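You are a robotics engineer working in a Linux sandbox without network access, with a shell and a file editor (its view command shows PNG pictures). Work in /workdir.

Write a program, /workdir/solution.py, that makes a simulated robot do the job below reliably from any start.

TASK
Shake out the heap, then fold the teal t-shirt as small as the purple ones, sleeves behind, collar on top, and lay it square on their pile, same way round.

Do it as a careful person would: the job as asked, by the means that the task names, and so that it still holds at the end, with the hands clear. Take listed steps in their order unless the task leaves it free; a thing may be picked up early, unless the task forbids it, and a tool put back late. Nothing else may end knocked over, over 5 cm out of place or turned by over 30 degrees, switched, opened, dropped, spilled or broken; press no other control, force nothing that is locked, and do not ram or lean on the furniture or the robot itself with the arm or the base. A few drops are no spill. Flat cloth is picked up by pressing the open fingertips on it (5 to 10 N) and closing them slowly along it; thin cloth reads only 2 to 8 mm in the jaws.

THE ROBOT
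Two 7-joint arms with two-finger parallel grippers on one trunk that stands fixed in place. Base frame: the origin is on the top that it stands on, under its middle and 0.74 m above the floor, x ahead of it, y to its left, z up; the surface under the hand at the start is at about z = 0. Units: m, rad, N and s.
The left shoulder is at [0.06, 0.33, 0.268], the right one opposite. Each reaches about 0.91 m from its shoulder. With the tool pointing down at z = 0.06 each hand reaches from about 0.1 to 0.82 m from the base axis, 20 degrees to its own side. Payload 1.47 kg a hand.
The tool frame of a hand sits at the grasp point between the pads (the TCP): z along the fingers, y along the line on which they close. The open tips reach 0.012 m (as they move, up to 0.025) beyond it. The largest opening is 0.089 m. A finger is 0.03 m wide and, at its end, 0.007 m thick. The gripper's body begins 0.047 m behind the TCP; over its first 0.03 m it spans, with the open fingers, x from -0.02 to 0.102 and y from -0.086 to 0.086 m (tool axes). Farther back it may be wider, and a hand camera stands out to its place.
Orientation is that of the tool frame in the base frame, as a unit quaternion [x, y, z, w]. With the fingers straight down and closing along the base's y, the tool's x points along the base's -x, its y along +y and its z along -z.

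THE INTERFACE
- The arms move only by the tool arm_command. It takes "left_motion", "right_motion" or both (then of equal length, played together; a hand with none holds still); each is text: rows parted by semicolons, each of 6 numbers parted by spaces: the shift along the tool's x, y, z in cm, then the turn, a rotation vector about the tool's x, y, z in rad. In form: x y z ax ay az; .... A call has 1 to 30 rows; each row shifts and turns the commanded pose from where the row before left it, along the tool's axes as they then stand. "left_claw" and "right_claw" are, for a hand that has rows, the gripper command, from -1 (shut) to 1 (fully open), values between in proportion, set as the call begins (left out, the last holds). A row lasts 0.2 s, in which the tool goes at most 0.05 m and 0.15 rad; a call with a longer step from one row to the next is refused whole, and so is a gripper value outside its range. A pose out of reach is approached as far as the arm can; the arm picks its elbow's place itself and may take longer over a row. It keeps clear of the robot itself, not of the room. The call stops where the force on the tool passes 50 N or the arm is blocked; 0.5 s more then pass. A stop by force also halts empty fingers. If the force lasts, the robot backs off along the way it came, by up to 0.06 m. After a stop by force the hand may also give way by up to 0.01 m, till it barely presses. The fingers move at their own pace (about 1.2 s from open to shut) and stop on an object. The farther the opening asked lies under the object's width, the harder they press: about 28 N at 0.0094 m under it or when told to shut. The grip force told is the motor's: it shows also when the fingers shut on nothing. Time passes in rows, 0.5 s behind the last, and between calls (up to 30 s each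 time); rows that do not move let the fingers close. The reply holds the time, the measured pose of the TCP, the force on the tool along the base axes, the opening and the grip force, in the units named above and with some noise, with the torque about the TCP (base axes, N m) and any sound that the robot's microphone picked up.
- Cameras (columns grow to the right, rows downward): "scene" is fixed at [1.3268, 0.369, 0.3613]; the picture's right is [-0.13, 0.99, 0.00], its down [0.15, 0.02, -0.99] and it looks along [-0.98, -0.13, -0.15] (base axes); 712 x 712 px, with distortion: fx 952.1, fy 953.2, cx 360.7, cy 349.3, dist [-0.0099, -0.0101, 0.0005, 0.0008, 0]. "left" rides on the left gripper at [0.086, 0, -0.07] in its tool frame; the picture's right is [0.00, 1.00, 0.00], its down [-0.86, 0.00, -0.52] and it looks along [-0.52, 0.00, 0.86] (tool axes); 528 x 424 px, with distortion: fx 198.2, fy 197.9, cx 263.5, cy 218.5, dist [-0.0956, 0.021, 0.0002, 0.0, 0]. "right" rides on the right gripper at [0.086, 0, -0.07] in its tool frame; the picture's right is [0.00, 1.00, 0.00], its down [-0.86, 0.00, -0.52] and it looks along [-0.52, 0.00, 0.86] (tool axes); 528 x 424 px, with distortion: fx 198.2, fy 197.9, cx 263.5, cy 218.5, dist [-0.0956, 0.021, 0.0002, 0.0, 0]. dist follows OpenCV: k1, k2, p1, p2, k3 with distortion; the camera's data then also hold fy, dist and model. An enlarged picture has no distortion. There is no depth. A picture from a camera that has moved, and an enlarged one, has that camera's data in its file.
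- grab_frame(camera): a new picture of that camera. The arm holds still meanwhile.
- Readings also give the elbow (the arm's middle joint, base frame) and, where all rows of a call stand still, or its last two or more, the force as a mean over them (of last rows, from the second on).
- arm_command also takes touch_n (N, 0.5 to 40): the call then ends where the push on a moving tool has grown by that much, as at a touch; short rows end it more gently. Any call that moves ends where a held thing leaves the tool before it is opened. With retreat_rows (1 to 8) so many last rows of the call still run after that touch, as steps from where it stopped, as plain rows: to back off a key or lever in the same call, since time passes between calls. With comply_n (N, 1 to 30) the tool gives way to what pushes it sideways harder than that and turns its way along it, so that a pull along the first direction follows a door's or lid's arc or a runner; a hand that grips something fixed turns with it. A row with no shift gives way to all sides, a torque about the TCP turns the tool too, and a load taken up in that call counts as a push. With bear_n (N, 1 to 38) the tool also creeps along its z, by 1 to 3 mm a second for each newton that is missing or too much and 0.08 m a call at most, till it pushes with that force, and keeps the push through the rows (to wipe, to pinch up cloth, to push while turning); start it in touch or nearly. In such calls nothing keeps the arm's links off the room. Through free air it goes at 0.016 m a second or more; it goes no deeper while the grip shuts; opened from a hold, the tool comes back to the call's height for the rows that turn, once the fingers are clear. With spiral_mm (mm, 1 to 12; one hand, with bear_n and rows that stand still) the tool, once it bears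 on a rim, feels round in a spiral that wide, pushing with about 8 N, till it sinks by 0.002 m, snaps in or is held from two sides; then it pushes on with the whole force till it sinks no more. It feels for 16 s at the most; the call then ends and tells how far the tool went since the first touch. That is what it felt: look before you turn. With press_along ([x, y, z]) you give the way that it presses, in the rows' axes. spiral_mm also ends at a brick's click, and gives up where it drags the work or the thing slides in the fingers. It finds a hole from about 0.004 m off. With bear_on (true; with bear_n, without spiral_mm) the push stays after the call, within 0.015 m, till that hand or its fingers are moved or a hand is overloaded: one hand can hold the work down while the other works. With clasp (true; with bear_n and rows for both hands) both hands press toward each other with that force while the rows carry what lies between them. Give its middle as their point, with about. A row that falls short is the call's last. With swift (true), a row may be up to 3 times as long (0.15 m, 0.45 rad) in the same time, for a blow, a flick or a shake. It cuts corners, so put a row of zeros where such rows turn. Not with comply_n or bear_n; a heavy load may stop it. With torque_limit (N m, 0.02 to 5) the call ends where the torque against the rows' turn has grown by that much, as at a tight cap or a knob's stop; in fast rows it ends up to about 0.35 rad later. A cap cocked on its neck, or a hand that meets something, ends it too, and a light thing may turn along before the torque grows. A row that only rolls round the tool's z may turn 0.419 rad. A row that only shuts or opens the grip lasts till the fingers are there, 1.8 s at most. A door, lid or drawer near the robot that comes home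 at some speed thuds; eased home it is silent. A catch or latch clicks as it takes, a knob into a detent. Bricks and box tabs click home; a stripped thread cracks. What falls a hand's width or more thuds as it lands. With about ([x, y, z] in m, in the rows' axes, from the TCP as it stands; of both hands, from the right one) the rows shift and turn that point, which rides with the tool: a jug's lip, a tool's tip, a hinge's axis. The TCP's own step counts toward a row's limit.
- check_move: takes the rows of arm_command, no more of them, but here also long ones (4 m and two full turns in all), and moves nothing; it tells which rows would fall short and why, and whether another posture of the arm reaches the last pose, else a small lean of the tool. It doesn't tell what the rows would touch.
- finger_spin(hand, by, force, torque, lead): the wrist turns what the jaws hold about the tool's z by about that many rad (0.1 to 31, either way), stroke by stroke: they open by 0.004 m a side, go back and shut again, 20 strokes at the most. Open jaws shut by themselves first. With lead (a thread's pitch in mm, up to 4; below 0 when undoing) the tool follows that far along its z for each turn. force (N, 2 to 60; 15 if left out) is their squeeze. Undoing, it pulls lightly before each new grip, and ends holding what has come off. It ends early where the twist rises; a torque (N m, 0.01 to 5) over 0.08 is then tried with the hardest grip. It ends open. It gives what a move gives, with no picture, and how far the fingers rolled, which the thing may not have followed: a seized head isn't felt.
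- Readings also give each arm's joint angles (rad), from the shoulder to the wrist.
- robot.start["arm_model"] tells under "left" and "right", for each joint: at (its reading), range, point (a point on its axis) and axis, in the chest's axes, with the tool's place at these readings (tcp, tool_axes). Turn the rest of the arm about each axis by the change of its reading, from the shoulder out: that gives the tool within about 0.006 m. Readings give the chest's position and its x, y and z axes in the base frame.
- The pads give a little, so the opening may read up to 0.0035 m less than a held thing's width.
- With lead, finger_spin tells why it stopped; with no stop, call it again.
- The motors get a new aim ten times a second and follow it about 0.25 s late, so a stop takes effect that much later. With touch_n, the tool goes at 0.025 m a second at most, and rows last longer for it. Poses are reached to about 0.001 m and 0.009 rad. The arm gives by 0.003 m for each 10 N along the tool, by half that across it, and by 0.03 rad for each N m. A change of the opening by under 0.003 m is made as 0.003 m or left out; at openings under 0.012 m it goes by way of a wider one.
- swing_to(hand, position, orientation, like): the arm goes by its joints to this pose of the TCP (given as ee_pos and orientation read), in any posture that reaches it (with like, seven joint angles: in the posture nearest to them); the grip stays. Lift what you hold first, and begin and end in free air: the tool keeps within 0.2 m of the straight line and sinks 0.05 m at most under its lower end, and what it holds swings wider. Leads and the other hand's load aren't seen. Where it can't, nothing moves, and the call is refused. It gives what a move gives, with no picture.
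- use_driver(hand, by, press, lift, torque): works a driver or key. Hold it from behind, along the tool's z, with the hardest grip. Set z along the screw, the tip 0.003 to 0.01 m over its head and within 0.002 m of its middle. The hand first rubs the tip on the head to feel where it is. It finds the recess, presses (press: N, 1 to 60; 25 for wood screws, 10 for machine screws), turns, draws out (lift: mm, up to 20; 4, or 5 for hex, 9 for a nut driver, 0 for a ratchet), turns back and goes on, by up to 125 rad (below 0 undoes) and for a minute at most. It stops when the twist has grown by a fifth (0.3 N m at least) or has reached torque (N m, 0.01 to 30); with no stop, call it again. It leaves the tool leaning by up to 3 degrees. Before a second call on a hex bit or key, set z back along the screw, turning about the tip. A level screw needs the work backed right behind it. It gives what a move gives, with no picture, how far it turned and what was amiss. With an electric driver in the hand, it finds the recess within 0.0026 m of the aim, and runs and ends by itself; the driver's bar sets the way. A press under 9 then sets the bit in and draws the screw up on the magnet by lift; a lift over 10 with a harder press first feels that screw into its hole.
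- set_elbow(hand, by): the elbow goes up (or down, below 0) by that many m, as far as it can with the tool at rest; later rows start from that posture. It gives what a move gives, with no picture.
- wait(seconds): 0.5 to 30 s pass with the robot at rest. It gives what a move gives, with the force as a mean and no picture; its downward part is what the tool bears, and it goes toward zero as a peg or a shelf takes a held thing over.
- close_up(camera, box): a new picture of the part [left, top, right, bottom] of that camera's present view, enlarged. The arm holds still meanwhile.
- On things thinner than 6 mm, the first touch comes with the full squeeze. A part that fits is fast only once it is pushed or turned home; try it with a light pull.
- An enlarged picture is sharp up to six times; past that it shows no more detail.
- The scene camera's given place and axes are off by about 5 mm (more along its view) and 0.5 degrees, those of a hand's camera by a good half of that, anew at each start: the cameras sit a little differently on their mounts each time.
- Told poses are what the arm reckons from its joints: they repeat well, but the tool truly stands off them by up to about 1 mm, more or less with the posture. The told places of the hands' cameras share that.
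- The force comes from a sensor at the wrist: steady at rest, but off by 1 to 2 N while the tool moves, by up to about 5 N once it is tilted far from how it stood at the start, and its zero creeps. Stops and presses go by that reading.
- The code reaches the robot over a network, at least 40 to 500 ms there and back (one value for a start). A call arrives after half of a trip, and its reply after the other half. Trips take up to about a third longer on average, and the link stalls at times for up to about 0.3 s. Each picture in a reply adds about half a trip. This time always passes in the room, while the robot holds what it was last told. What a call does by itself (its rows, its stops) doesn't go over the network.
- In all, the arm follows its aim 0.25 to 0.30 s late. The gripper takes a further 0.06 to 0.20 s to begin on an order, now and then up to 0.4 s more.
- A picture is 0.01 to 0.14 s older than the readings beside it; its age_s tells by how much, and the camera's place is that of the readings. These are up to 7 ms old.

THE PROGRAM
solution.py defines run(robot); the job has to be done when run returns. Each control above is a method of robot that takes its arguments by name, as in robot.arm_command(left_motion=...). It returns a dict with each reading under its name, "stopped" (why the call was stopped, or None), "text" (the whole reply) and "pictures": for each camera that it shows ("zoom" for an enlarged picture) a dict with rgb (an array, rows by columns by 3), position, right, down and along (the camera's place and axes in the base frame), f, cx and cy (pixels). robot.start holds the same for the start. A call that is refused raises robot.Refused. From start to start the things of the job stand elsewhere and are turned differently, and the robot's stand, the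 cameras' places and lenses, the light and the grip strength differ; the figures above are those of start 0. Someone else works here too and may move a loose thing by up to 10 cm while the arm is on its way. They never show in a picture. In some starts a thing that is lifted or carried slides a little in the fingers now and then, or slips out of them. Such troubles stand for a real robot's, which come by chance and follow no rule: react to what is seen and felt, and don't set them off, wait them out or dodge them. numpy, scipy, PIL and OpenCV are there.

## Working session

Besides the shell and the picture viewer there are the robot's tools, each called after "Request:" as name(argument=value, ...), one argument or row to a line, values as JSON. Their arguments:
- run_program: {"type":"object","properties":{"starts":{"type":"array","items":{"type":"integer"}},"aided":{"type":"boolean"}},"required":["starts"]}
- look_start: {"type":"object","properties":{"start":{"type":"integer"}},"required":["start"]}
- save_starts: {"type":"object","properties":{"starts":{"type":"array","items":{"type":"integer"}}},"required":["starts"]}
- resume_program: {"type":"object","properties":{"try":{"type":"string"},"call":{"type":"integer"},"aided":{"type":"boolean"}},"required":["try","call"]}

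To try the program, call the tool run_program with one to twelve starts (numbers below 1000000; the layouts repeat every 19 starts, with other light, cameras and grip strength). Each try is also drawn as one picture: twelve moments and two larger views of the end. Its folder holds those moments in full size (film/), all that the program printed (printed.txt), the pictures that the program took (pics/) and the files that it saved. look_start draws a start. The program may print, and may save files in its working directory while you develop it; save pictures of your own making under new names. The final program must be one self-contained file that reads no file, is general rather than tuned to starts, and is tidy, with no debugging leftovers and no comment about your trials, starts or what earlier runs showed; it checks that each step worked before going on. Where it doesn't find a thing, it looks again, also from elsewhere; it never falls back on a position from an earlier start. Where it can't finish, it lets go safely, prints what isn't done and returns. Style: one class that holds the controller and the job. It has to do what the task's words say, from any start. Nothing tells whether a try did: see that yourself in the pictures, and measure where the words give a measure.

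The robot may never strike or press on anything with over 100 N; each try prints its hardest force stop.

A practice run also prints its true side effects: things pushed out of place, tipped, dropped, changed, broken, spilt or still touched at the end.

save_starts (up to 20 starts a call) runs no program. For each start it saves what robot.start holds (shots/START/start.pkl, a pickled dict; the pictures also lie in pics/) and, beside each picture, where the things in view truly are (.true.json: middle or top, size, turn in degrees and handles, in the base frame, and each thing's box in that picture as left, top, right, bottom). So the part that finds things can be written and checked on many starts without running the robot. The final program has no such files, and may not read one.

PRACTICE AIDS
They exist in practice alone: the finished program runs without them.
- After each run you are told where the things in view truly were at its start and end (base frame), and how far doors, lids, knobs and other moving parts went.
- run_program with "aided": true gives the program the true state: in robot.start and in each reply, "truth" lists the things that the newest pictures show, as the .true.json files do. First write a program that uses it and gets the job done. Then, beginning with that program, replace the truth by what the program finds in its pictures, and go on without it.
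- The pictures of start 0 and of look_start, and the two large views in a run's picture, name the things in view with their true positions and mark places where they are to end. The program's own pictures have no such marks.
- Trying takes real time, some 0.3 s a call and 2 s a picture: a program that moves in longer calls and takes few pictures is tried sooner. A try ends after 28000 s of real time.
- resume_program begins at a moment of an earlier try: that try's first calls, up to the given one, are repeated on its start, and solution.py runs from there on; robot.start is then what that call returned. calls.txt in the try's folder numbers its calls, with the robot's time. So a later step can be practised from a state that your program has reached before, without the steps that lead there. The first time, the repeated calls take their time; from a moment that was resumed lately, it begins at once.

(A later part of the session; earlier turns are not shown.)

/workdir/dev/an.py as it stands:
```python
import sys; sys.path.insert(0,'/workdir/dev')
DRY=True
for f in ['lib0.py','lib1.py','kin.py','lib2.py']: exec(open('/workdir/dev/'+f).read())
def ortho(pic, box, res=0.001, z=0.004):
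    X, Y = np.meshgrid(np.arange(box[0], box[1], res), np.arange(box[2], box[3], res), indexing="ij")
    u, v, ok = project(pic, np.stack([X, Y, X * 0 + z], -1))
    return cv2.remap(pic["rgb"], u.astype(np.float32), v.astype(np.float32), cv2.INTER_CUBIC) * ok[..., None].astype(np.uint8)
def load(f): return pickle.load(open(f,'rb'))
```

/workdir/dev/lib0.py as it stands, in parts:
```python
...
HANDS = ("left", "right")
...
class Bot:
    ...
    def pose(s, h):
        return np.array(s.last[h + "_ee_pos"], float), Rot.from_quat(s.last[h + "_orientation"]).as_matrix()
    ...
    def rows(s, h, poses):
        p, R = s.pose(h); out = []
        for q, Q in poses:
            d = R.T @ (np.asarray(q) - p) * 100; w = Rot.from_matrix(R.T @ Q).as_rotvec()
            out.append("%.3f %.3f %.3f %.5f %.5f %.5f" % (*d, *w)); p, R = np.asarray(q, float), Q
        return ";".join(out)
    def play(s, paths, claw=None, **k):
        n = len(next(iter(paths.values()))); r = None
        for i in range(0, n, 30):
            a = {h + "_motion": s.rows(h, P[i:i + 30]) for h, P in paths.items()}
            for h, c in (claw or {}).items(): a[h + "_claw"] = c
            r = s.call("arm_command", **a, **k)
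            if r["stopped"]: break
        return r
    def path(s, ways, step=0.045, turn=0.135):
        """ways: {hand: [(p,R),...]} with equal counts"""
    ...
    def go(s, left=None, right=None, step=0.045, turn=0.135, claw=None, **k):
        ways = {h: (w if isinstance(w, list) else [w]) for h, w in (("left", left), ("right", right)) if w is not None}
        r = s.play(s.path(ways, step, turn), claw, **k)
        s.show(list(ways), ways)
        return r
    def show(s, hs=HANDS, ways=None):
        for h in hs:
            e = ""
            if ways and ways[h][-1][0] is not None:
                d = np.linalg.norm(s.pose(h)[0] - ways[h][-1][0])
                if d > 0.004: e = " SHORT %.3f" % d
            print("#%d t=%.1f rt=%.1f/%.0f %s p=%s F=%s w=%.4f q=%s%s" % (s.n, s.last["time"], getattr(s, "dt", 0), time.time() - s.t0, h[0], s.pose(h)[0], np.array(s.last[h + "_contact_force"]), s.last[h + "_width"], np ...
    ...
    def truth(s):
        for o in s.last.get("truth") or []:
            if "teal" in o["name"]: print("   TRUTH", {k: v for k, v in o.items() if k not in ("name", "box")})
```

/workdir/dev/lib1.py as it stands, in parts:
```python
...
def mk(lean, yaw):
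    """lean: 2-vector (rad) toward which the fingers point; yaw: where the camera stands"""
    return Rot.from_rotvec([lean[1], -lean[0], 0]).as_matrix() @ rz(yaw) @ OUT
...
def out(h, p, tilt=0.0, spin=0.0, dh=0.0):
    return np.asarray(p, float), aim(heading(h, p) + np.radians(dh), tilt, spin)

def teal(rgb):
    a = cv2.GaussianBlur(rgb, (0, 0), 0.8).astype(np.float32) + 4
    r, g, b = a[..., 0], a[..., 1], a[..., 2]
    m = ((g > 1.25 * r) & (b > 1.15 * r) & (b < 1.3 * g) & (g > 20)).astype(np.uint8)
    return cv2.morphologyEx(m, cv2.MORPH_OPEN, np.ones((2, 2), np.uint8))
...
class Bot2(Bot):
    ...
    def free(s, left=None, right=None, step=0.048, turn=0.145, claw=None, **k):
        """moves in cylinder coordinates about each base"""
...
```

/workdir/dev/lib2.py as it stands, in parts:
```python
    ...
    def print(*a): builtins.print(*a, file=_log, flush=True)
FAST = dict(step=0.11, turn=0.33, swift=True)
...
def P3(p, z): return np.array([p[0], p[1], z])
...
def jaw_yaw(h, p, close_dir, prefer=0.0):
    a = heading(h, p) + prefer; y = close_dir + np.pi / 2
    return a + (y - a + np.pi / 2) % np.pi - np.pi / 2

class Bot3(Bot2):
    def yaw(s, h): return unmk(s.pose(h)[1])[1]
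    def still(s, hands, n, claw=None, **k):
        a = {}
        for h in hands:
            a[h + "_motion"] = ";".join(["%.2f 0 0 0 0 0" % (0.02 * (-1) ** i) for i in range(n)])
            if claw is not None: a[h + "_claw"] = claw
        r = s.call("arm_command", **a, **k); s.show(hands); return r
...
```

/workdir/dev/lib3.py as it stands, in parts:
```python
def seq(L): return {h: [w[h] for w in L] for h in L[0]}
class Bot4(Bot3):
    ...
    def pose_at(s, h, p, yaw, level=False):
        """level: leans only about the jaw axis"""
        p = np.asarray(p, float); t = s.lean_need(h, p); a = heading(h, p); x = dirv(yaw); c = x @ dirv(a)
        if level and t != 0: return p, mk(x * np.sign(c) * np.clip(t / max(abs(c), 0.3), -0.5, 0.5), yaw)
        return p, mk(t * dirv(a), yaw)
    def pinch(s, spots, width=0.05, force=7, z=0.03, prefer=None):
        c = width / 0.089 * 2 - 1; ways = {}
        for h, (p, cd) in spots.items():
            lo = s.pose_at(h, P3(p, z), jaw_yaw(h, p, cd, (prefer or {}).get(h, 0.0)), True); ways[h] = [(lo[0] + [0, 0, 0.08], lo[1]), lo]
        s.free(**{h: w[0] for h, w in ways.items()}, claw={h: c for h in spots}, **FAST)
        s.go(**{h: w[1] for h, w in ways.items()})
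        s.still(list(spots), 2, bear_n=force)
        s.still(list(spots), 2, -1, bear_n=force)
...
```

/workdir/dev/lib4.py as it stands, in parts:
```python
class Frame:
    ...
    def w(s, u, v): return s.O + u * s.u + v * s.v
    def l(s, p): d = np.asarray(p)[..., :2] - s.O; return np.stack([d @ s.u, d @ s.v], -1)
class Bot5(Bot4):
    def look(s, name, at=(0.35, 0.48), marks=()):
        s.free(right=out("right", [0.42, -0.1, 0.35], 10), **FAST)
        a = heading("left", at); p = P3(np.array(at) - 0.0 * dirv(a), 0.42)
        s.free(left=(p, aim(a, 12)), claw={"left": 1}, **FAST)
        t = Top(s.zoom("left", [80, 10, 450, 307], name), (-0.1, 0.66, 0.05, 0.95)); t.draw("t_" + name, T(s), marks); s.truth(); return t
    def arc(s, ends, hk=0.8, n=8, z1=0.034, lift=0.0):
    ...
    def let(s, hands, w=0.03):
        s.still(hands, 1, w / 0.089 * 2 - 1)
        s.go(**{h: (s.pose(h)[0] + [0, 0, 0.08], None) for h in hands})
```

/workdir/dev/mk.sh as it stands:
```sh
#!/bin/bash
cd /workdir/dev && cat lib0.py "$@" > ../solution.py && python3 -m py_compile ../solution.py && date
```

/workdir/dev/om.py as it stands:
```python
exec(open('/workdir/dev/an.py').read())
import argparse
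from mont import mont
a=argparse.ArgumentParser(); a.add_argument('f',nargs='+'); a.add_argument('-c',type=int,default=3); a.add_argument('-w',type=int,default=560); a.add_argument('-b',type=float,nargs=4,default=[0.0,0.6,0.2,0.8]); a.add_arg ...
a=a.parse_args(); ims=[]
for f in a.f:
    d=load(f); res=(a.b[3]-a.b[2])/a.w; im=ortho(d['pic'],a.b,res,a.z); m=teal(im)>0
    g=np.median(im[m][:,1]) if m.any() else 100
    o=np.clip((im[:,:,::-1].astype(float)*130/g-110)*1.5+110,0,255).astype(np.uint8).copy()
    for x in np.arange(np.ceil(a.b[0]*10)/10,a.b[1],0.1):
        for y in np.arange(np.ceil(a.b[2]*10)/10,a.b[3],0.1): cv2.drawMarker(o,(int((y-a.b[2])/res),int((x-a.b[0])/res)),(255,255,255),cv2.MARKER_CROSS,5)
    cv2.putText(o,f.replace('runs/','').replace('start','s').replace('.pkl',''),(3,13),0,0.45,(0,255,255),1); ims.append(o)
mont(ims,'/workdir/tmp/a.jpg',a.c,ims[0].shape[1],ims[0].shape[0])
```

View /workdir/runs/007_start3/film.png

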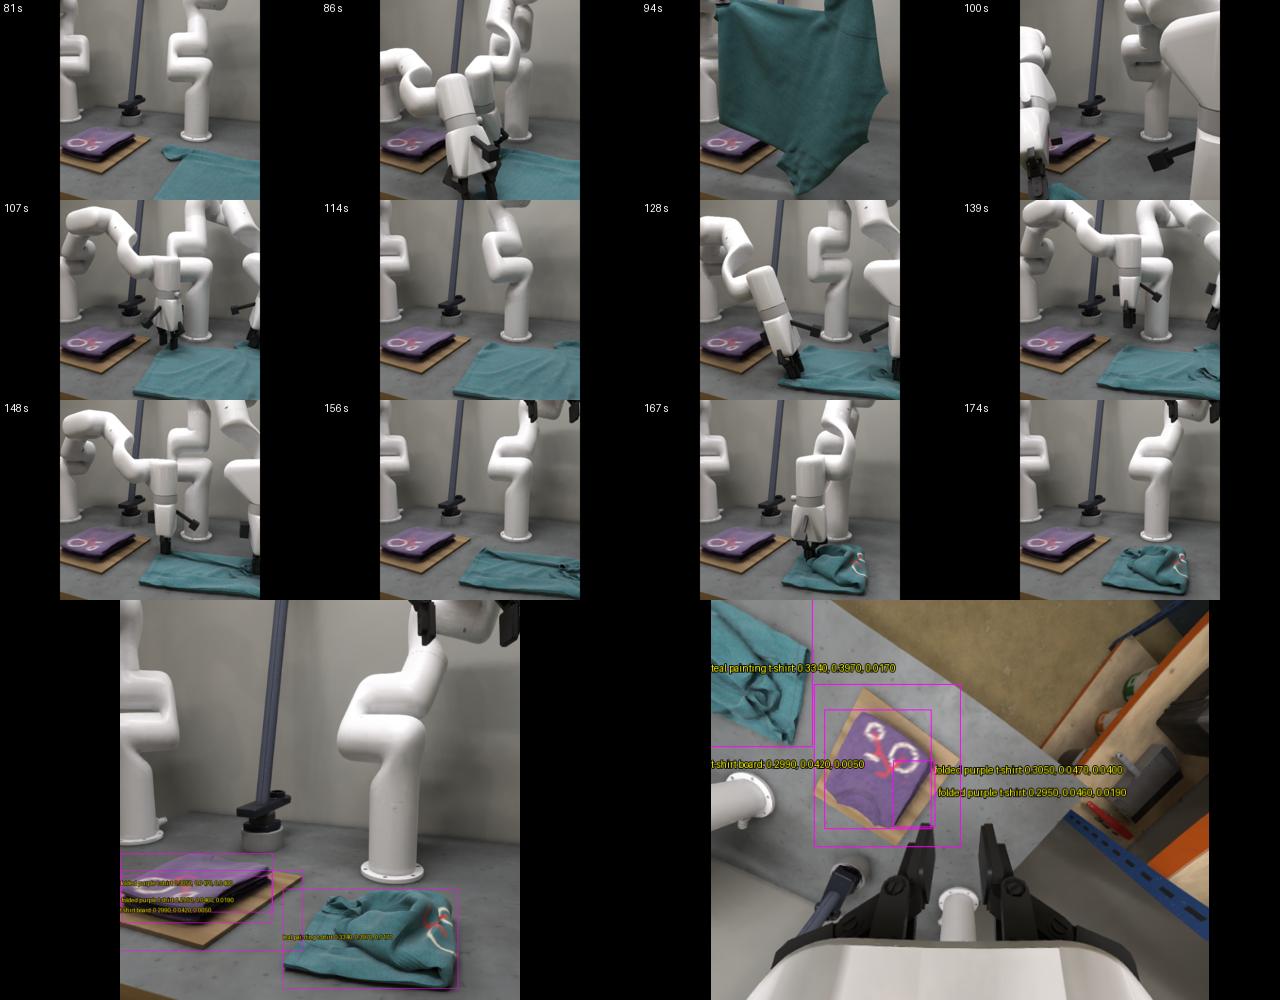

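```bash
cd /workdir && python3 - <<'EOF'
exec(open('/workdir/dev/an.py').read())
d=load('runs/007_start3/v_c-1.pkl'); box=(0.0,0.6,0.2,0.8)
im=ortho(d['pic'],box,z=0.008); m=teal(im)
cs,_=cv2.findContours(m,cv2.RETR_EXTERNAL,cv2.CHAIN_APPROX_NONE); c=max(cs,key=len)
ap=cv2.approxPolyDP(c,3,True)[:,0,::-1]*0.001+[box[0],box[2]]
print(ap)
EOF
cd dev; cat > e6.py <<'EOF'
@guard
def run(robot):
    b = Bot5(robot)
    F = Frame([0.358, 0.267], np.radians(97.5)); w = 0.04; L = 0.42
    b.pinch({"left": (F.w(0.078, 0.005), F.th), "right": (F.w(-0.078, 0.005), F.th)}, w, prefer={"right": 1.6})
    b.truth()
    P = {h: b.pose(h) for h in HANDS}; Y = {h: b.yaw(h) for h in HANDS}; U = {h: F.l(P[h][0])[0] for h in HANDS}
    m = 0.025; D = 0.20
    def at(v, z): return {h: b.pose_at(h, P3(F.w(U[h], v), z), Y[h]) for h in HANDS}
    v0 = m - D + 0.035
    b.go(**seq([at(0.0, 0.07), at(-0.03, 0.11), at(v0, 0.125)]))
    b.truth()
    v1 = L - 0.03 - m - D
    b.go(**seq([at(v0 + 0.06, 0.16), at((v0 + v1) / 2, 0.17), at(v1 - 0.06, 0.12), at(v1 - 0.015, 0.07), at(v1, 0.05)]))
    b.let(HANDS)
    t = b.look("d0", at=(0.36, 0.38))
EOF
./mk.sh lib1.py kin.py lib2.py lib3.py lib4.py e6.py; python3 fake.py 3 runs/007_start3/v_c-1.pkl | grep -v "TRUTH" | cut -c1-150
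```

```text
[[0.247 0.681]
 [0.239 0.669]
 [0.211 0.648]
 [0.205 0.611]
 [0.222 0.514]
 [0.25  0.291]
 [0.261 0.278]
 [0.264 0.261]
 [0.321 0.262]
 [0.406 0.276]
 [0.455 0.277]
 [0.455 0.318]
 [0.448 0.344]
 [0.445 0.39 ]
 [0.414 0.519]
 [0.399 0.626]
 [0.386 0.667]
 [0.378 0.678]
 [0.353 0.692]
 [0.338 0.682]
 [0.296 0.672]]
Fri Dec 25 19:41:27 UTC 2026
      [left rows 9 minelbowx -0.13 err 0.000 dq 0.12 elbow [0.08 0.34 0.56] wrist [0.36 0.29 0.36]] !!!!
      [right rows 9 minelbowx 0.02 err 0.000 dq 0.26 elbow [ 0.14 -0.12  0.47] wrist [0.25 0.19 0.36]] 
#1 t=158.5 rt=0.0/0 l p=[0.435 0.281 0.11 ] F=[-0.3  0.1  0. ] w=0.0888 q=[ 0.42 -0.12 -0.29  2.54 -0.05  0.72  0.3 ]
#1 t=158.5 rt=0.0/0 r p=[0.28  0.262 0.11 ] F=[-0.2  0.1  0.1] w=0.0300 q=[ 1.18  0.66  0.05  1.45 -0.04  1.03 -2.04]
      [left rows 2 minelbowx 0.06 err 0.000 dq 0.14 elbow [0.14 0.31 0.55] wrist [0.36 0.29 0.28]] 
      [right rows 2 minelbowx 0.13 err 0.000 dq 0.08 elbow [ 0.15 -0.1   0.44] wrist [0.26 0.19 0.28]] 
#2 t=159.6 rt=0.0/0 l p=[0.435 0.282 0.03 ] F=[-0.3  0.1  0. ] w=0.0888 q=[ 0.43  0.12 -0.29  2.59  0.08  0.44  0.2 ]
#2 t=159.6 rt=0.0/0 r p=[0.28  0.262 0.03 ] F=[-0.2  0.1  0.1] w=0.0300 q=[ 1.18  0.78  0.05  1.49 -0.04  0.87 -2.03]
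      [left rows 2 minelbowx 0.09 err 0.000 dq 0.00 elbow [0.14 0.31 0.55] wrist [0.36 0.29 0.28]] 
      [right rows 2 minelbowx 0.14 err 0.000 dq 0.00 elbow [ 0.15 -0.1   0.44] wrist [0.26 0.19 0.28]] 
#3 t=160.7 rt=0.0/0 l p=[0.435 0.282 0.03 ] F=[-0.3  0.1  0. ] w=0.0888 q=[ 0.43  0.12 -0.29  2.59  0.08  0.44  0.2 ]
#3 t=160.7 rt=0.0/0 r p=[0.28  0.262 0.03 ] F=[-0.2  0.1  0.1] w=0.0300 q=[ 1.18  0.78  0.05  1.49 -0.04  0.87 -2.03]
      [left rows 2 minelbowx 0.09 err 0.000 dq 0.00 elbow [0.14 0.31 0.55] wrist [0.36 0.29 0.28]] 
      [right rows 2 minelbowx 0.14 err 0.000 dq 0.00 elbow [ 0.15 -0.1   0.44] wrist [0.26 0.19 0.28]] 
#4 t=161.7 rt=0.0/0 l p=[0.435 0.282 0.03 ] F=[-0.3  0.1  0. ] w=0.0888 q=[ 0.43  0.12 -0.29  2.59  0.08  0.44  0.2 ]
#4 t=161.7 rt=0.0/0 r p=[0.28  0.262 0.03 ] F=[-0.2  0.1  0.1] w=0.0300 q=[ 1.18  0.78  0.05  1.49 -0.04  0.87 -2.03]
      [left rows 6 minelbowx 0.04 err 0.000 dq 0.13 elbow [0.12 0.3  0.56] wrist [0.38 0.17 0.37]] 
      [right rows 6 minelbowx 0.10 err 0.000 dq 0.16 elbow [ 0.12 -0.22  0.54] wrist [0.26 0.05 0.37]] 
#5 t=163.6 rt=0.0/0 l p=[0.454 0.138 0.125] F=[-0.3  0.1  0. ] w=0.0888 q=[ 0.61  0.04 -0.15  2.31  0.01  0.79  0.58]
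#5 t=163.6 rt=0.0/0 r p=[0.299 0.118 0.125] F=[-0.2  0.1  0.1] w=0.0300 q=[ 1.05  0.25  0.03  2.04 -0.01  0.85 -2.18]
      [left rows 11 minelbowx -0.01 err 0.000 dq 0.11 elbow [0.12 0.34 0.56] wrist [0.34 0.42 0.3 ]] 
      [right rows 11 minelbowx 0.10 err 0.000 dq 0.15 elbow [ 0.14 -0.07  0.38] wrist [0.21 0.24 0.23]] 
#6 t=166.4 rt=0.0/0 l p=[0.414 0.441 0.05 ] F=[-0.3  0.1  0. ] w=0.0888 q=[ 0.31  0.04 -0.61  2.61  0.04  0.5  -0.2 ]
#6 t=166.4 rt=0.0/0 r p=[0.259 0.42  0.05 ] F=[-0.2  0.1  0.1] w=0.0300 q=[ 1.28  0.99  0.05  1.27 -0.09  0.36 -1.91]
      [left rows 1 minelbowx 0.07 err 0.000 dq 0.00 elbow [0.12 0.34 0.56] wrist [0.34 0.42 0.3 ]] 
      [right rows 1 minelbowx 0.13 err 0.000 dq 0.00 elbow [ 0.14 -0.07  0.38] wrist [0.21 0.24 0.23]] 
#7 t=167.2 rt=0.0/0 l p=[0.414 0.441 0.05 ] F=[-0.3  0.1  0. ] w=0.0888 q=[ 0.31  0.04 -0.61  2.61  0.04  0.5  -0.2 ]
#7 t=167.2 rt=0.0/0 r p=[0.259 0.42  0.05 ] F=[-0.2  0.1  0.1] w=0.0300 q=[ 1.28  0.99  0.05  1.27 -0.09  0.36 -1.91]
      [left rows 2 minelbowx -0.00 err 0.000 dq 0.15 elbow [0.05 0.37 0.56] wrist [0.34 0.43 0.38]] 
      [right rows 2 minelbowx 0.13 err 0.000 dq 0.07 elbow [ 0.13 -0.09  0.42] wrist [0.21 0.24 0.31]] 
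#8 t=168.3 rt=0.0/0 l p=[0.414 0.441 0.13 ] F=[-0.3  0.1  0. ] w=0.0888 q=[ 0.32 -0.22 -0.62  2.54 -0.18  0.79 -0.03]
#8 t=168.3 rt=0.0/0 r p=[0.259 0.42  0.13 ] F=[-0.2  0.1  0.1] w=0.0300 q=[ 1.27  0.85  0.06  1.27 -0.08  0.49 -1.92]
      [right rows 9 minelbowx 0.01 err 0.000 dq 0.27 elbow [ 0.05 -0.39  0.56] wrist [ 0.33 -0.17  0.58]] 
#9 t=170.8 rt=0.0/0 r p=[ 0.42 -0.1   0.35] F=[-0.2  0.1  0.1] w=0.0300 q=[ 1.06 -0.35 -0.41  2.06 -0.16  1.23  0.13]
      [left rows 3 minelbowx -0.13 err 0.000 dq 0.31 elbow [-0.09  0.39  0.52] wrist [0.24 0.38 0.65]] !!!!
#10 t=172.0 rt=0.0/0 l p=[0.36 0.38 0.42] F=[-0.3  0.1  0. ] w=0.0888 q=[ 0.31 -0.75 -0.26  2.14 -0.23  1.53  0.25]
#11 pic d0 rt=0.0 (424, 528, 3)
```

```bash
cd /workdir/dev; cat > e7.py <<'EOF'
@guard
def run(robot):
    b = Bot5(robot)
    F = Frame([0.358, 0.267], np.radians(97.5))
    b.free(left=out("left", [0.33, 0.45, 0.25], 0, 40), right=out("right", [0.45, 0.05, 0.25], 0, 0), claw={"left": -0.1, "right": -0.1}, **FAST)
    for sp in (0.078, 0.095, 0.065):
        for yl, yr in ((0, 0), (-90, -90), (60, -60), (45, -45), (-45, -90), (-45, -135), (-180, -180), (-135, -90), (0, -90)):
            tg = {"left": b.pose_at("left", P3(F.w(-sp, 0.005), 0.04), F.th + np.radians(yl), True), "right": b.pose_at("right", P3(F.w(sp, 0.005), 0.04), F.th + np.radians(yr), True)}
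            P = b.path({h: [(None, tg[h][1]), (tg[h][0] + [0, 0, 0.1], None), tg[h]] for h in HANDS}, 0.1, 0.6)
            r = robot.check_move(**{h + "_motion": b.rows(h, P[h]) for h in HANDS})
            print(sp, yl, yr, len(P["left"]), r["text"][:600].replace("\n", " | "))
    print(r.keys())
EOF
./mk.sh lib1.py kin.py lib2.py lib3.py lib4.py e7.py
```

```text
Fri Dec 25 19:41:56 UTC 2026
```

Request:
resume_program(
  try="007_start3",
  call=69,
  aided=true,
)

```text
start 3: the program ran to its end; ended at 169 s after 28 calls; force stops 0; side effects: none; picture: runs/008_start3/film.png
truly, at the start (base frame, m): teal painting t-shirt middle [0.324, 0.404, 0.032], its own corners (two of the hem, then the upper outer ends) [[0.391, 0.403, 0.002], [0.337, 0.4, 0.001], [0.281, 0.498, 0.001], [0.382, 0.323, 0.001]], the middle of its top edge [0.229, 0.426, 0.002], 20% lying open; folded purple t-shirt middle [0.305, 0.047, 0.04], turned 87.0 degrees; folded purple t-shirt middle [0.295, 0.046, 0.019], turned 85.0 degrees; t-shirt board middle [0.299, 0.042, 0.005], turned 86.0 degrees
truly, at the end (base frame, m): teal painting t-shirt middle [0.324, 0.482, 0.008], its own corners (two of the hem, then the upper outer ends) [[0.404, 0.277, 0.013], [0.281, 0.27, 0.021], [0.288, 0.571, 0.025], [0.327, 0.564, 0.019]], the middle of its top edge [0.299, 0.675, 0.002], 56% lying open; folded purple t-shirt middle [0.305, 0.047, 0.04], turned 87.0 degrees; folded purple t-shirt middle [0.295, 0.046, 0.019], turned 85.0 degrees; t-shirt board middle [0.299, 0.042, 0.005], turned 86.0 degrees
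```

```bash
cd /workdir && cat runs/008_start3/log.txt | cut -c1-520
```

```text
#1 t=159.0 rt=1.4/1 l p=[0.33  0.449 0.251] F=[ 0.   0.1 -0.1] w=0.0396 q=[-0.06 -0.66 -0.29  2.52 -0.18  1.26  0.88]
#1 t=159.0 rt=1.4/1 r p=[0.451 0.049 0.251] F=[-0.5  0.1  0.2] w=0.0400 q=[ 0.94  0.24 -0.19  1.68  0.05  1.22 -0.03]
0.078 0 0 6 left hand would fall short: row 5 (row 5: the arm would meet the other arm; short by 0.026 m and 0.0 rad; another posture of the arm reaches the last pose)
0.078 -90 -90 6 left hand would fall short: row 5 (row 5: the arm would meet the other arm; short by 0.054 m and 0.0 rad; another posture of the arm reaches the last pose) | right hand would fall short: row 5 (row 5: the arm would meet the other arm; short by 0.054 m and 0.0 rad; another posture of the arm reaches the last pose)
0.078 60 -60 7 left hand would fall short: row 6, 7 (row 6: the arm would meet the other arm; short by 0.026 m and 0.0 rad; another posture of the arm reaches the last pose) | right hand would fall short: row 6, 7 (row 6: the arm would meet the other arm; short by 0.043 m and 0.0 rad; another posture of the arm reaches the last pose)
0.078 45 -45 7 left hand would fall short: row 6, 7 (row 6: the arm would meet the other arm; short by 0.025 m and 0.0 rad; another posture of the arm reaches the last pose) | right hand would fall short: row 6 (row 6: the arm would meet the other arm; short by 0.023 m and 0.0 rad; another posture of the arm reaches the last pose)
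0.078 -45 -90 6 every row is in reach
0.078 -45 -135 7 every row is in reach
0.078 -180 -180 9 left hand would fall short: row 8 (row 8: the arm would meet the other arm; short by 0.026 m and 0.0 rad; another posture of the arm reaches the last pose)
0.078 -135 -90 7 left hand would fall short: row 6 (row 6: the arm would meet the other arm; short by 0.051 m and 0.0 rad; another posture of the arm reaches the last pose) | right hand would fall short: row 6 (row 6: the arm would meet the other arm; short by 0.066 m and 0.0 rad; another posture of the arm reaches the last pose)
0.078 0 -90 6 left hand would fall short: row 4, 5 (row 4: the arm would meet the other arm; short by 0.026 m and 0.0 rad; another posture of the arm reaches the last pose) | right hand would fall short: row 4, 5 (row 4: the arm would meet the other arm; short by 0.042 m and 0.0 rad; another posture of the arm reaches the last pose)
0.095 0 0 6 every row is in reach
0.095 -90 -90 6 left hand would fall short: row 5 (row 5: the arm would meet the other arm; short by 0.053 m and 0.0 rad; another posture of the arm reaches the last pose) | right hand would fall short: row 5 (row 5: the arm would meet the other arm; short by 0.054 m and 0.0 rad; another posture of the arm reaches the last pose)
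0.095 60 -60 7 left hand would fall short: row 6, 7 (row 6: the arm would meet the other arm; short by 0.029 m and 0.0 rad; another posture of the arm reaches the last pose) | right hand would fall short: row 6, 7 (row 6: the arm would meet the other arm; short by 0.039 m and 0.0 rad; another posture of the arm reaches the last pose)
0.095 45 -45 7 left hand would fall short: row 6 (row 6: the arm would meet the other arm; short by 0.023 m and 0.0 rad; another posture of the arm reaches the last pose)
0.095 -45 -90 6 left hand would fall short: row 6 (row 6: the arm would meet the other arm; short by 0.025 m and 0.0 rad; another posture of the arm reaches the last pose) | right hand would fall short: row 5, 6 (row 5: the arm would meet the other arm; short by 0.018 m and 0.0 rad; another posture of the arm reaches the last pose)
0.095 -45 -135 7 right hand would fall short: row 6, 7 (row 6: the arm is stretched; short by 0.013 m and 0.0 rad; no clear posture reaches the last pose from here; it does with the tool turned by [0.175, -0.14, -0.122] rad about the base axes)
0.095 -180 -180 9 every row is in reach
0.095 -135 -90 7 left hand would fall short: row 6 (row 6: the arm would meet the other arm; short by 0.072 m and 0.0 rad; another posture of the arm reaches the last pose) | right hand would fall short: row 6 (row 6: the arm would meet the other arm; short by 0.076 m and 0.0 rad; another posture of the arm reaches the last pose)
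0.095 0 -90 6 left hand would fall short: row 4, 5 (row 4: the arm would meet the other arm; short by 0.029 m and 0.0 rad; another posture of the arm reaches the last pose) | right hand would fall short: row 4, 5 (row 4: the arm would meet the other arm; short by 0.043 m and 0.0 rad; another posture of the arm reaches the last pose)
0.065 0 0 6 left hand would fall short: row 5 (row 5: the arm would meet the other arm; short by 0.03 m and 0.0 rad; another posture of the arm reaches the last pose)
0.065 -90 -90 6 left hand would fall short: row 5 (row 5: the arm would meet the other arm; short by 0.053 m and 0.0 rad; another posture of the arm reaches the last pose) | right hand would fall short: row 5 (row 5: the arm would meet the other arm; short by 0.054 m and 0.0 rad; another posture of the arm reaches the last pose)
0.065 60 -60 7 left hand would fall short: row 6, 7 (row 6: the arm would meet the other arm; short by 0.037 m and 0.0 rad; another posture of the arm reaches the last pose) | right hand would fall short: row 6 (row 6: the arm would meet the other arm; short by 0.034 m and 0.0 rad; another posture of the arm reaches the last pose)
0.065 45 -45 7 left hand would fall short: row 6 (row 6: the arm would meet the other arm; short by 0.014 m and 0.0 rad; another posture of the arm reaches the last pose) | right hand would fall short: row 6 (row 6: the arm would meet the other arm; short by 0.023 m and 0.0 rad; another posture of the arm reaches the last pose)
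0.065 -45 -90 6 left hand would fall short: row 5, 6 (row 5: the arm would meet the other arm; short by 0.014 m and 0.0 rad; another posture of the arm reaches the last pose) | right hand would fall short: row 5, 6 (row 5: the arm would meet the other arm; short by 0.019 m and 0.0 rad; another posture of the arm reaches the last pose)
0.065 -45 -135 7 every row is in reach
0.065 -180 -180 9 left hand would fall short: row 8 (row 8: the arm would meet the other arm; short by 0.026 m and 0.0 rad; another posture of the arm reaches the last pose)
0.065 -135 -90 7 left hand would fall short: row 6 (row 6: the arm would meet the other arm; short by 0.05 m and 0.0 rad; another posture of the arm reaches the last pose) | right hand would fall short: row 6 (row 6: the arm would meet the other arm; short by 0.071 m and 0.0 rad; another posture of the arm reaches the last pose)
0.065 0 -90 6 left hand would fall short: row 4, 5 (row 4: the arm would meet the other arm; short by 0.014 m and 0.0 rad; another posture of the arm reaches the last pose) | right hand would fall short: row 4, 5 (row 4: the arm would meet the other arm; short by 0.028 m and 0.0 rad; another posture of the arm reaches the last pose)
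dict_keys(['stopped', 'text', 'left hand would fall short', 'right hand would fall short', 'truth', 'pictures'])
```

```bash
cd /workdir/dev; cat >> lib4.py <<'EOF'
    def nip(s, poses, w=0.04, inward=None, force=7, up=0.07):
        """poses: {hand: (p, R)}; inward: {hand: 2-vector} shift while closing"""
        c = w / 0.089 * 2 - 1; hs = list(poses)
        s.free(**{h: (p + [0, 0, up], R) for h, (p, R) in poses.items()}, claw={h: c for h in hs}, **FAST)
        s.go(**poses)
        s.still(hs, 2, bear_n=force)
        if inward is None: return s.still(hs, 2, -1, bear_n=force)
        P = {}
        for h in hs:
            p, R = s.pose(h); d = P3(inward[h], 0)
            P[h] = [(p + d * k, R) for k in (0.35, 0.7, 1.0, 1.0, 1.0)]
        s.play(P, {h: -1 for h in hs}, bear_n=force, press_along=[0, 0, 1]); s.show(hs)
EOF
cat > e6.py <<'EOF'
@guard
def run(robot):
    b = Bot5(robot)
    F = Frame([0.358, 0.267], np.radians(97.5)); w = 0.036; L = 0.42
    R = {"left": mk(-F.v * np.radians(10), F.th), "right": mk(F.v * np.radians(20), F.th)}
    b.free(left=out("left", [0.33, 0.45, 0.25], 0, 40), right=out("right", [0.45, 0.05, 0.25], 0, 0), claw={"left": -0.1, "right": -0.1}, **FAST)
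    b.nip({"left": (P3(F.w(-0.094, 0.024), 0.032), R["left"]), "right": (P3(F.w(0.094, 0.012), 0.032), R["right"])}, w, {"left": F.u * w / 2, "right": -F.u * w / 2})
    b.truth()
    P = {h: b.pose(h) for h in HANDS}; U = {h: F.l(P[h][0]) for h in HANDS}
    def at(v, z, t=0): return {"left": (P3(F.w(U["left"][0], v + 0.004), z), R["left"]), "right": (P3(F.w(U["right"][0], v - 0.008 - t * 0.0004), z - t * 0.0002), mk(F.v * np.radians(20 + t), F.th))}
    m = 0.02; D = 0.20
    v0 = m - D + 0.035
    b.go(**seq([at(0.0, 0.07), at(-0.03, 0.11), at(v0, 0.125)]))
    b.truth()
    v1 = L - 0.03 - m - D
    b.go(**seq([at(v0 + 0.06, 0.16), at((v0 + v1) / 2, 0.17), at(v1 - 0.06, 0.12, 5), at(v1 - 0.015, 0.07, 10), at(v1, 0.045, 12)]))
    b.let(HANDS)
    t = b.look("d0", at=(0.38, 0.38))
EOF
./mk.sh lib1.py kin.py lib2.py lib3.py lib4.py e6.py; python3 fake.py 3 runs/007_start3/v_c-1.pkl | grep -v "TRUTH" | grep -v "^#" | cut -c1-150
```

```text
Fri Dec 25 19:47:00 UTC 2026
      [left rows 3 minelbowx -0.13 err 0.000 dq 0.20 elbow [-0.08  0.34  0.53] wrist [0.26 0.43 0.5 ]] !!!!
      [right rows 3 minelbowx 0.03 err 0.000 dq 0.20 elbow [ 0.14 -0.24  0.54] wrist [ 0.39 -0.    0.5 ]] 
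      [left rows 4 minelbowx -0.17 err 0.000 dq 0.22 elbow [-0.14  0.34  0.49] wrist [0.18 0.32 0.34]] !!!!
      [right rows 4 minelbowx 0.12 err 0.000 dq 0.23 elbow [ 0.22 -0.12  0.41] wrist [0.41 0.16 0.32]] 
      [left rows 2 minelbowx -0.14 err 0.024 dq 0.26 elbow [-0.04  0.35  0.55] wrist [0.19 0.31 0.28]] !!!!
      [right rows 2 minelbowx 0.21 err 0.000 dq 0.06 elbow [ 0.23 -0.11  0.38] wrist [0.41 0.16 0.25]] 
      [left rows 2 minelbowx -0.08 err 0.000 dq 0.00 elbow [-0.04  0.35  0.55] wrist [0.19 0.31 0.28]] 
      [right rows 2 minelbowx 0.21 err 0.000 dq 0.00 elbow [ 0.23 -0.11  0.38] wrist [0.41 0.16 0.25]] 
      [left rows 5 minelbowx -0.07 err 0.000 dq 0.04 elbow [-0.01  0.34  0.56] wrist [0.21 0.31 0.28]] 
      [right rows 5 minelbowx 0.20 err 0.000 dq 0.03 elbow [ 0.22 -0.11  0.4 ] wrist [0.39 0.15 0.25]] 
      [left rows 6 minelbowx -0.11 err 0.000 dq 0.18 elbow [-0.01  0.33  0.56] wrist [0.24 0.18 0.36]] !!!!
      [right rows 6 minelbowx 0.15 err 0.000 dq 0.14 elbow [ 0.19 -0.22  0.51] wrist [0.4  0.01 0.35]] 
      [left rows 11 minelbowx -0.16 err 0.000 dq 0.14 elbow [-0.    0.34  0.56] wrist [0.21 0.43 0.29]] !!!!
      [right rows 11 minelbowx 0.16 err 0.019 dq 0.24 elbow [ 0.21 -0.07  0.27] wrist [0.38 0.23 0.22]] !!!!
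      [left rows 1 minelbowx -0.04 err 0.000 dq 0.00 elbow [-0.    0.34  0.56] wrist [0.21 0.43 0.29]] 
      [right rows 1 minelbowx 0.21 err 0.000 dq 0.00 elbow [ 0.21 -0.07  0.27] wrist [0.38 0.23 0.22]] 
      [left rows 2 minelbowx -0.12 err 0.000 dq 0.21 elbow [-0.09  0.31  0.53] wrist [0.2  0.44 0.37]] !!!!
      [right rows 2 minelbowx 0.21 err 0.000 dq 0.10 elbow [ 0.21 -0.08  0.31] wrist [0.38 0.23 0.3 ]] 
      [right rows 6 minelbowx -0.02 err 0.000 dq 0.67 elbow [ 0.02 -0.35  0.56] wrist [ 0.32 -0.16  0.58]] 
      [left rows 5 minelbowx -0.15 err 0.000 dq 0.23 elbow [-0.08  0.39  0.53] wrist [0.26 0.38 0.65]] !!!!
```

Request:
resume_program(
  try="007_start3",
  call=69,
  aided=true,
)

```text
start 3: the program ran to its end; ended at 184 s after 12 calls; force stops 0; side effects: none; picture: runs/009_start3/film.png
truly, at the start (base frame, m): teal painting t-shirt middle [0.324, 0.404, 0.032], its own corners (two of the hem, then the upper outer ends) [[0.391, 0.403, 0.002], [0.337, 0.4, 0.001], [0.281, 0.498, 0.001], [0.382, 0.323, 0.001]], the middle of its top edge [0.229, 0.426, 0.002], 20% lying open; folded purple t-shirt middle [0.305, 0.047, 0.04], turned 87.0 degrees; folded purple t-shirt middle [0.295, 0.046, 0.019], turned 85.0 degrees; t-shirt board middle [0.299, 0.042, 0.005], turned 86.0 degrees
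truly, at the end (base frame, m): teal painting t-shirt middle [0.339, 0.377, 0.015], its own corners (two of the hem, then the upper outer ends) [[0.396, 0.391, 0.03], [0.294, 0.417, 0.043], [0.314, 0.392, 0.022], [0.351, 0.378, 0.017]], the middle of its top edge [0.326, 0.489, 0.002], 28% lying open; folded purple t-shirt middle [0.305, 0.047, 0.04], turned 87.0 degrees; folded purple t-shirt middle [0.295, 0.046, 0.019], turned 85.0 degrees; t-shirt board middle [0.299, 0.042, 0.005], turned 86.0 degrees
```

```bash
cd /workdir && cat runs/009_start3/log.txt | cut -c1-320| sed 's/q=\[[^]]*\]//'; python3 dev/om.py runs/009_start3/v_d0.pkl -c 1 -w 800 -b 0.1 0.6 0.1 0.7 -z 0.015
```

```text
#1 t=159.0 rt=1.2/1 l p=[0.33  0.449 0.251] F=[ 0.   0.1 -0.1] w=0.0396 
#1 t=159.0 rt=1.2/1 r p=[0.451 0.049 0.251] F=[-0.5  0.1  0.2] w=0.0400 
#2 t=160.8 rt=0.9/2 l p=[0.262 0.279 0.102] F=[ 0.2 -0.1 -0.3] w=0.0356 
#2 t=160.8 rt=0.9/2 r p=[0.447 0.29  0.1  ] F=[-0.6  0.3 -0.7] w=0.0360 
#3 t=164.0 rt=5.6/8 l p=[0.262 0.279 0.032] F=[ 0.  -0.8  1.4] w=0.0360 
#3 t=164.0 rt=5.6/8 r p=[0.451 0.292 0.033] F=[-0.7  0.6  0.6] w=0.0360 
#4 t=165.4 rt=5.0/13 l p=[0.263 0.278 0.03 ] F=[0.3 0.1 5. ] w=0.0360 
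#4 t=165.4 rt=5.0/13 r p=[0.452 0.295 0.032] F=[-1.3 -0.9  5.5] w=0.0364 
#5 t=167.3 rt=8.0/21 l p=[0.281 0.281 0.03 ] F=[ 0.1 -0.8  8.5] w=0.0048 
#5 t=167.3 rt=8.0/21 r p=[0.435 0.294 0.032] F=[ 0.1 -0.7  6. ] w=0.0024 
   TRUTH {'centre': [0.324, 0.482, 0.007], 'corners': [[0.45, 0.281, 0.001], [0.385, 0.673, 0.007], [0.216, 0.653, 0.008], [0.281, 0.256, 0.003]], 'top_z': 0.038, 'own_corners': [[0.408, 0.276, 0.011], [0.283, 0.269, 0.019], [0.288, 0.571, 0.025], [0.326, 0.564, 0.019]], 'lies_open': 0.54, 'neck': [0.299, 0.675, 0.002]
#6 t=170.4 rt=10.6/31 l p=[0.301 0.119 0.123] F=[0. 0. 0.] w=0.0048 
#6 t=170.4 rt=10.6/31 r p=[0.455 0.127 0.12 ] F=[-0.9  0.6 -0.2] w=0.0024  SHORT 0.006
   TRUTH {'centre': [0.348, 0.298, 0.024], 'corners': [[0.462, 0.11, 0.083], [0.397, 0.496, 0.005], [0.242, 0.467, 0.009], [0.299, 0.096, 0.084]], 'top_z': 0.121, 'own_corners': [[0.439, 0.111, 0.067], [0.304, 0.107, 0.112], [0.313, 0.384, 0.025], [0.352, 0.376, 0.019]], 'lies_open': 0.5, 'neck': [0.326, 0.489, 0.002]}
#7 t=174.2 rt=15.0/46 l p=[0.263 0.413 0.069] F=[ 0.3 -0.2 -0.4] w=0.0048  SHORT 0.029
#7 t=174.2 rt=15.0/46 r p=[0.421 0.397 0.094] F=[-0.6  0.9  0.1] w=0.0024  SHORT 0.063
#8 t=176.7 rt=8.8/55 l p=[0.263 0.413 0.069] F=[ 0.3  0.1 -0.3] w=0.0296 
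#8 t=176.7 rt=8.8/55 r p=[0.422 0.396 0.095] F=[-0.7  0.5  0. ] w=0.0304 
#9 t=178.2 rt=4.2/59 l p=[0.262 0.413 0.149] F=[ 0.1 -0.1 -0.5] w=0.0296 
#9 t=178.2 rt=4.2/59 r p=[0.421 0.395 0.135] F=[-0.7  0.3 -0.3] w=0.0304  SHORT 0.040
#10 t=181.1 rt=2.9/62 r p=[ 0.42  -0.1    0.349] F=[-0.3 -0.1  0. ] w=0.0304 
#11 t=183.1 rt=1.0/63 l p=[0.379 0.379 0.42 ] F=[-0.4  0.3  0.1] w=0.0888 
#12 pic d0 rt=1.1 (425, 528, 3)
   TRUTH {'centre': [0.339, 0.377, 0.015], 'corners': [[0.443, 0.298, 0.015], [0.411, 0.486, 0.008], [0.241, 0.468, 0.006], [0.248, 0.29, 0.015]], 'top_z': 0.065, 'own_corners': [[0.396, 0.391, 0.03], [0.294, 0.417, 0.043], [0.314, 0.392, 0.022], [0.351, 0.378, 0.017]], 'lies_open': 0.28, 'neck': [0.326, 0.489, 0.002]}
```

View /workdir/tmp/a.jpg

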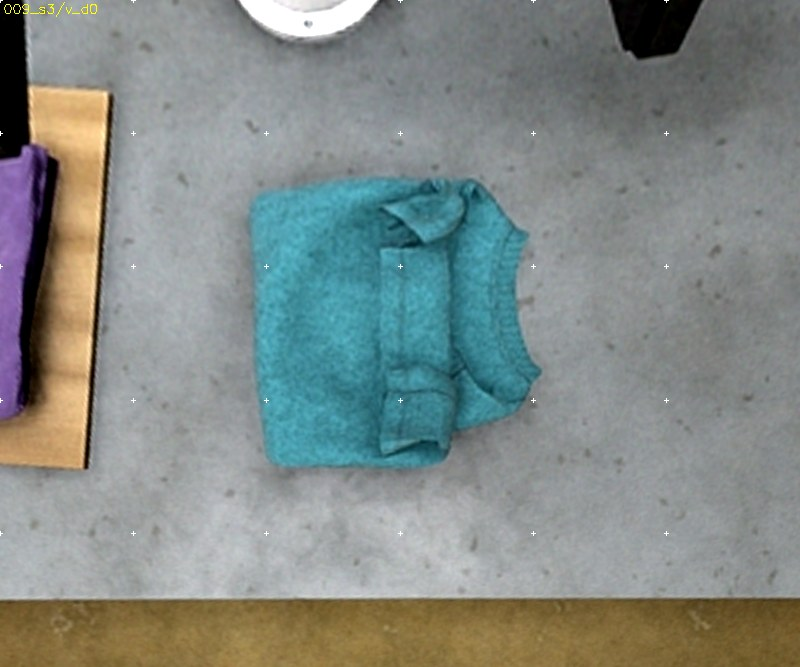

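```bash
cd /workdir/dev; cat > e8.py <<'EOF'
@guard
def run(robot):
    b = Bot5(robot)
    F = Frame([0.339, 0.264], np.radians(97)); w = 0.036
    def carry(p, q, sg, lift=0.012):
        cd = F.th - np.pi / 2
        pose = b.pose_at("left", P3(p, 0.031), jaw_yaw("left", p, cd, -0.3), True)
        b.nip({"left": pose}, w, {"left": -sg * F.u * w / 2})
        b.arc({"left": q}, lift=lift, z1=0.036)
        b.let(["left"])
    carry(F.w(0.16, 0.02), F.w(0.19 - 0.142, 0.02), 1)
    b.look("e0")
    carry(F.w(0.228, 0.275), F.w(0.19 - 0.21, 0.275), 1)
    b.look("e1")
    carry(F.w(-0.222, 0.29), F.w(-0.19 + 0.204, 0.29), -1)
    b.look("e2")
EOF
./mk.sh lib1.py kin.py lib2.py lib3.py lib4.py e8.py; python3 fake.py 3 runs/006_start3/v_b0.pkl | grep  '!!!!' | cut -c1-150
```

```text
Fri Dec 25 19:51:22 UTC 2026
```

Request:
resume_program(
  try="006_start3",
  call=49,
  aided=true,
)

```text
start 3: the program ran to its end; ended at 168 s after 30 calls; force stops 0; side effects: none; picture: runs/010_start3/film.png
truly, at the start (base frame, m): teal painting t-shirt middle [0.324, 0.404, 0.032], its own corners (two of the hem, then the upper outer ends) [[0.391, 0.403, 0.002], [0.337, 0.4, 0.001], [0.281, 0.498, 0.001], [0.382, 0.323, 0.001]], the middle of its top edge [0.229, 0.426, 0.002], 20% lying open; folded purple t-shirt middle [0.305, 0.047, 0.04], turned 87.0 degrees; folded purple t-shirt middle [0.295, 0.046, 0.019], turned 85.0 degrees; t-shirt board middle [0.299, 0.042, 0.005], turned 86.0 degrees
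truly, at the end (base frame, m): teal painting t-shirt middle [0.312, 0.477, 0.008], its own corners (two of the hem, then the upper outer ends) [[0.384, 0.272, 0.016], [0.212, 0.288, 0.014], [0.31, 0.577, 0.027], [0.263, 0.535, 0.005]], the middle of its top edge [0.286, 0.671, 0.002], 57% lying open; folded purple t-shirt middle [0.305, 0.047, 0.04], turned 87.0 degrees; folded purple t-shirt middle [0.295, 0.046, 0.019], turned 85.0 degrees; t-shirt board middle [0.299, 0.042, 0.005], turned 86.0 degrees
```

```bash
cd /workdir && cat runs/010_start3/log.txt | cut -c1-120| sed 's/q=\[[^]]*\]//' | grep -v TRUTH; python3 dev/om.py runs/010_start3/v_e?.pkl
```

```text
#1 t=117.7 rt=1.3/1 l p=[0.496 0.302 0.102] F=[0.1 0.  0.2] w=0.0364 
#2 t=119.8 rt=3.4/5 l p=[0.497 0.303 0.032] F=[0.2 0.  0.3] w=0.0364 
#3 t=121.1 rt=3.0/8 l p=[0.497 0.303 0.027] F=[-0.4 -0.7  3.1] w=0.0364 
#4 t=123.1 rt=8.2/16 l p=[0.481 0.302 0.027] F=[1.4 0.5 6.2] w=0.0024 
#5 t=125.6 rt=7.6/23 l p=[0.381 0.288 0.033] F=[0.  0.1 0.3] w=0.0024  SHOR
#6 t=127.3 rt=4.9/28 l p=[0.381 0.289 0.033] F=[-0.3 -0.1  0.1] w=0.0304 
#7 t=128.7 rt=3.6/32 l p=[0.381 0.288 0.113] F=[ 0.1  0.2 -0.2] w=0.0304 
#8 t=129.8 rt=2.4/34 r p=[ 0.42  -0.101  0.35 ] F=[-0.2  0.2  0. ] w=0.0440 q=[ 0.85 -0.33 -0.24  2.06 -0.09  1.23  0.07
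#9 t=131.9 rt=1.3/36 l p=[0.351 0.479 0.421] F=[-0.1  0.1  0.3] w=0.0888 
#10 pic e0 rt=1.1 (425, 528, 3)
#11 t=135.1 rt=1.5/38 l p=[0.531 0.566 0.102] F=[ 0.1 -0.2  0.1] w=0.0360 
#12 t=136.6 rt=2.2/40 l p=[0.532 0.564 0.03 ] F=[ 0.1 -0.2 -0.2] w=0.0360 
#13 t=137.9 rt=5.3/46 l p=[0.532 0.564 0.027] F=[-0.7 -0.4  3.2] w=0.0364 
#14 t=139.8 rt=7.4/53 l p=[0.516 0.562 0.027] F=[1.8 0.1 5.7] w=0.0024 
#15 t=143.4 rt=12.0/65 l p=[0.284 0.532 0.032] F=[0.  0.2 0.5] w=0.0024  SH
#16 t=145.1 rt=5.2/70 l p=[0.284 0.532 0.032] F=[0.1 0.1 0.3] w=0.0296 
#17 t=146.6 rt=4.9/75 l p=[0.284 0.533 0.112] F=[-0.1 -0.2 -0.1] w=0.0296 
#18 t=147.7 rt=0.6/76 r p=[ 0.42  -0.099  0.35 ] F=[0.  0.4 0. ] w=0.0440 
#19 t=149.5 rt=1.0/77 l p=[0.35 0.48 0.42] F=[-0.2  0.3  0. ] w=0.0888 
#20 pic e1 rt=1.1 (425, 528, 3)
#21 t=152.0 rt=1.1/79 l p=[0.082 0.524 0.102] F=[-0.1 -0.3 -0.3] w=0.0356 
#22 t=153.3 rt=1.7/81 l p=[0.083 0.526 0.031] F=[ 0.  -0.4 -0.9] w=0.0356 
#23 t=154.7 rt=5.1/86 l p=[0.084 0.526 0.029] F=[ 1.1 -0.4  9.7] w=0.0364 
#24 t=156.6 rt=6.1/92 l p=[0.101 0.528 0.03 ] F=[-2.1 -0.8  7.8] w=0.0024 
#25 t=159.9 rt=13.0/105 l p=[0.317 0.552 0.033] F=[ 0.3 -0.3  1.6] w=0.0024 q=[-0.95  0.    0.24  2.71  0.01  0.43  0.97
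#26 t=162.4 rt=10.6/116 l p=[0.317 0.552 0.033] F=[0.6 0.3 0.9] w=0.0296 
#27 t=163.8 rt=5.7/121 l p=[0.317 0.551 0.112] F=[-0.1 -0.1  0. ] w=0.0296 
#28 t=164.9 rt=1.3/123 r p=[ 0.419 -0.1    0.35 ] F=[-0.2  0.3  0.3] w=0.0440 q=[ 0.85 -0.33 -0.23  2.06 -0.09  1.23  0.
#29 t=166.7 rt=1.0/124 l p=[0.35  0.478 0.421] F=[-0.4 -0.3  0.8] w=0.0888 
#30 pic e2 rt=1.2 (425, 528, 3)
```

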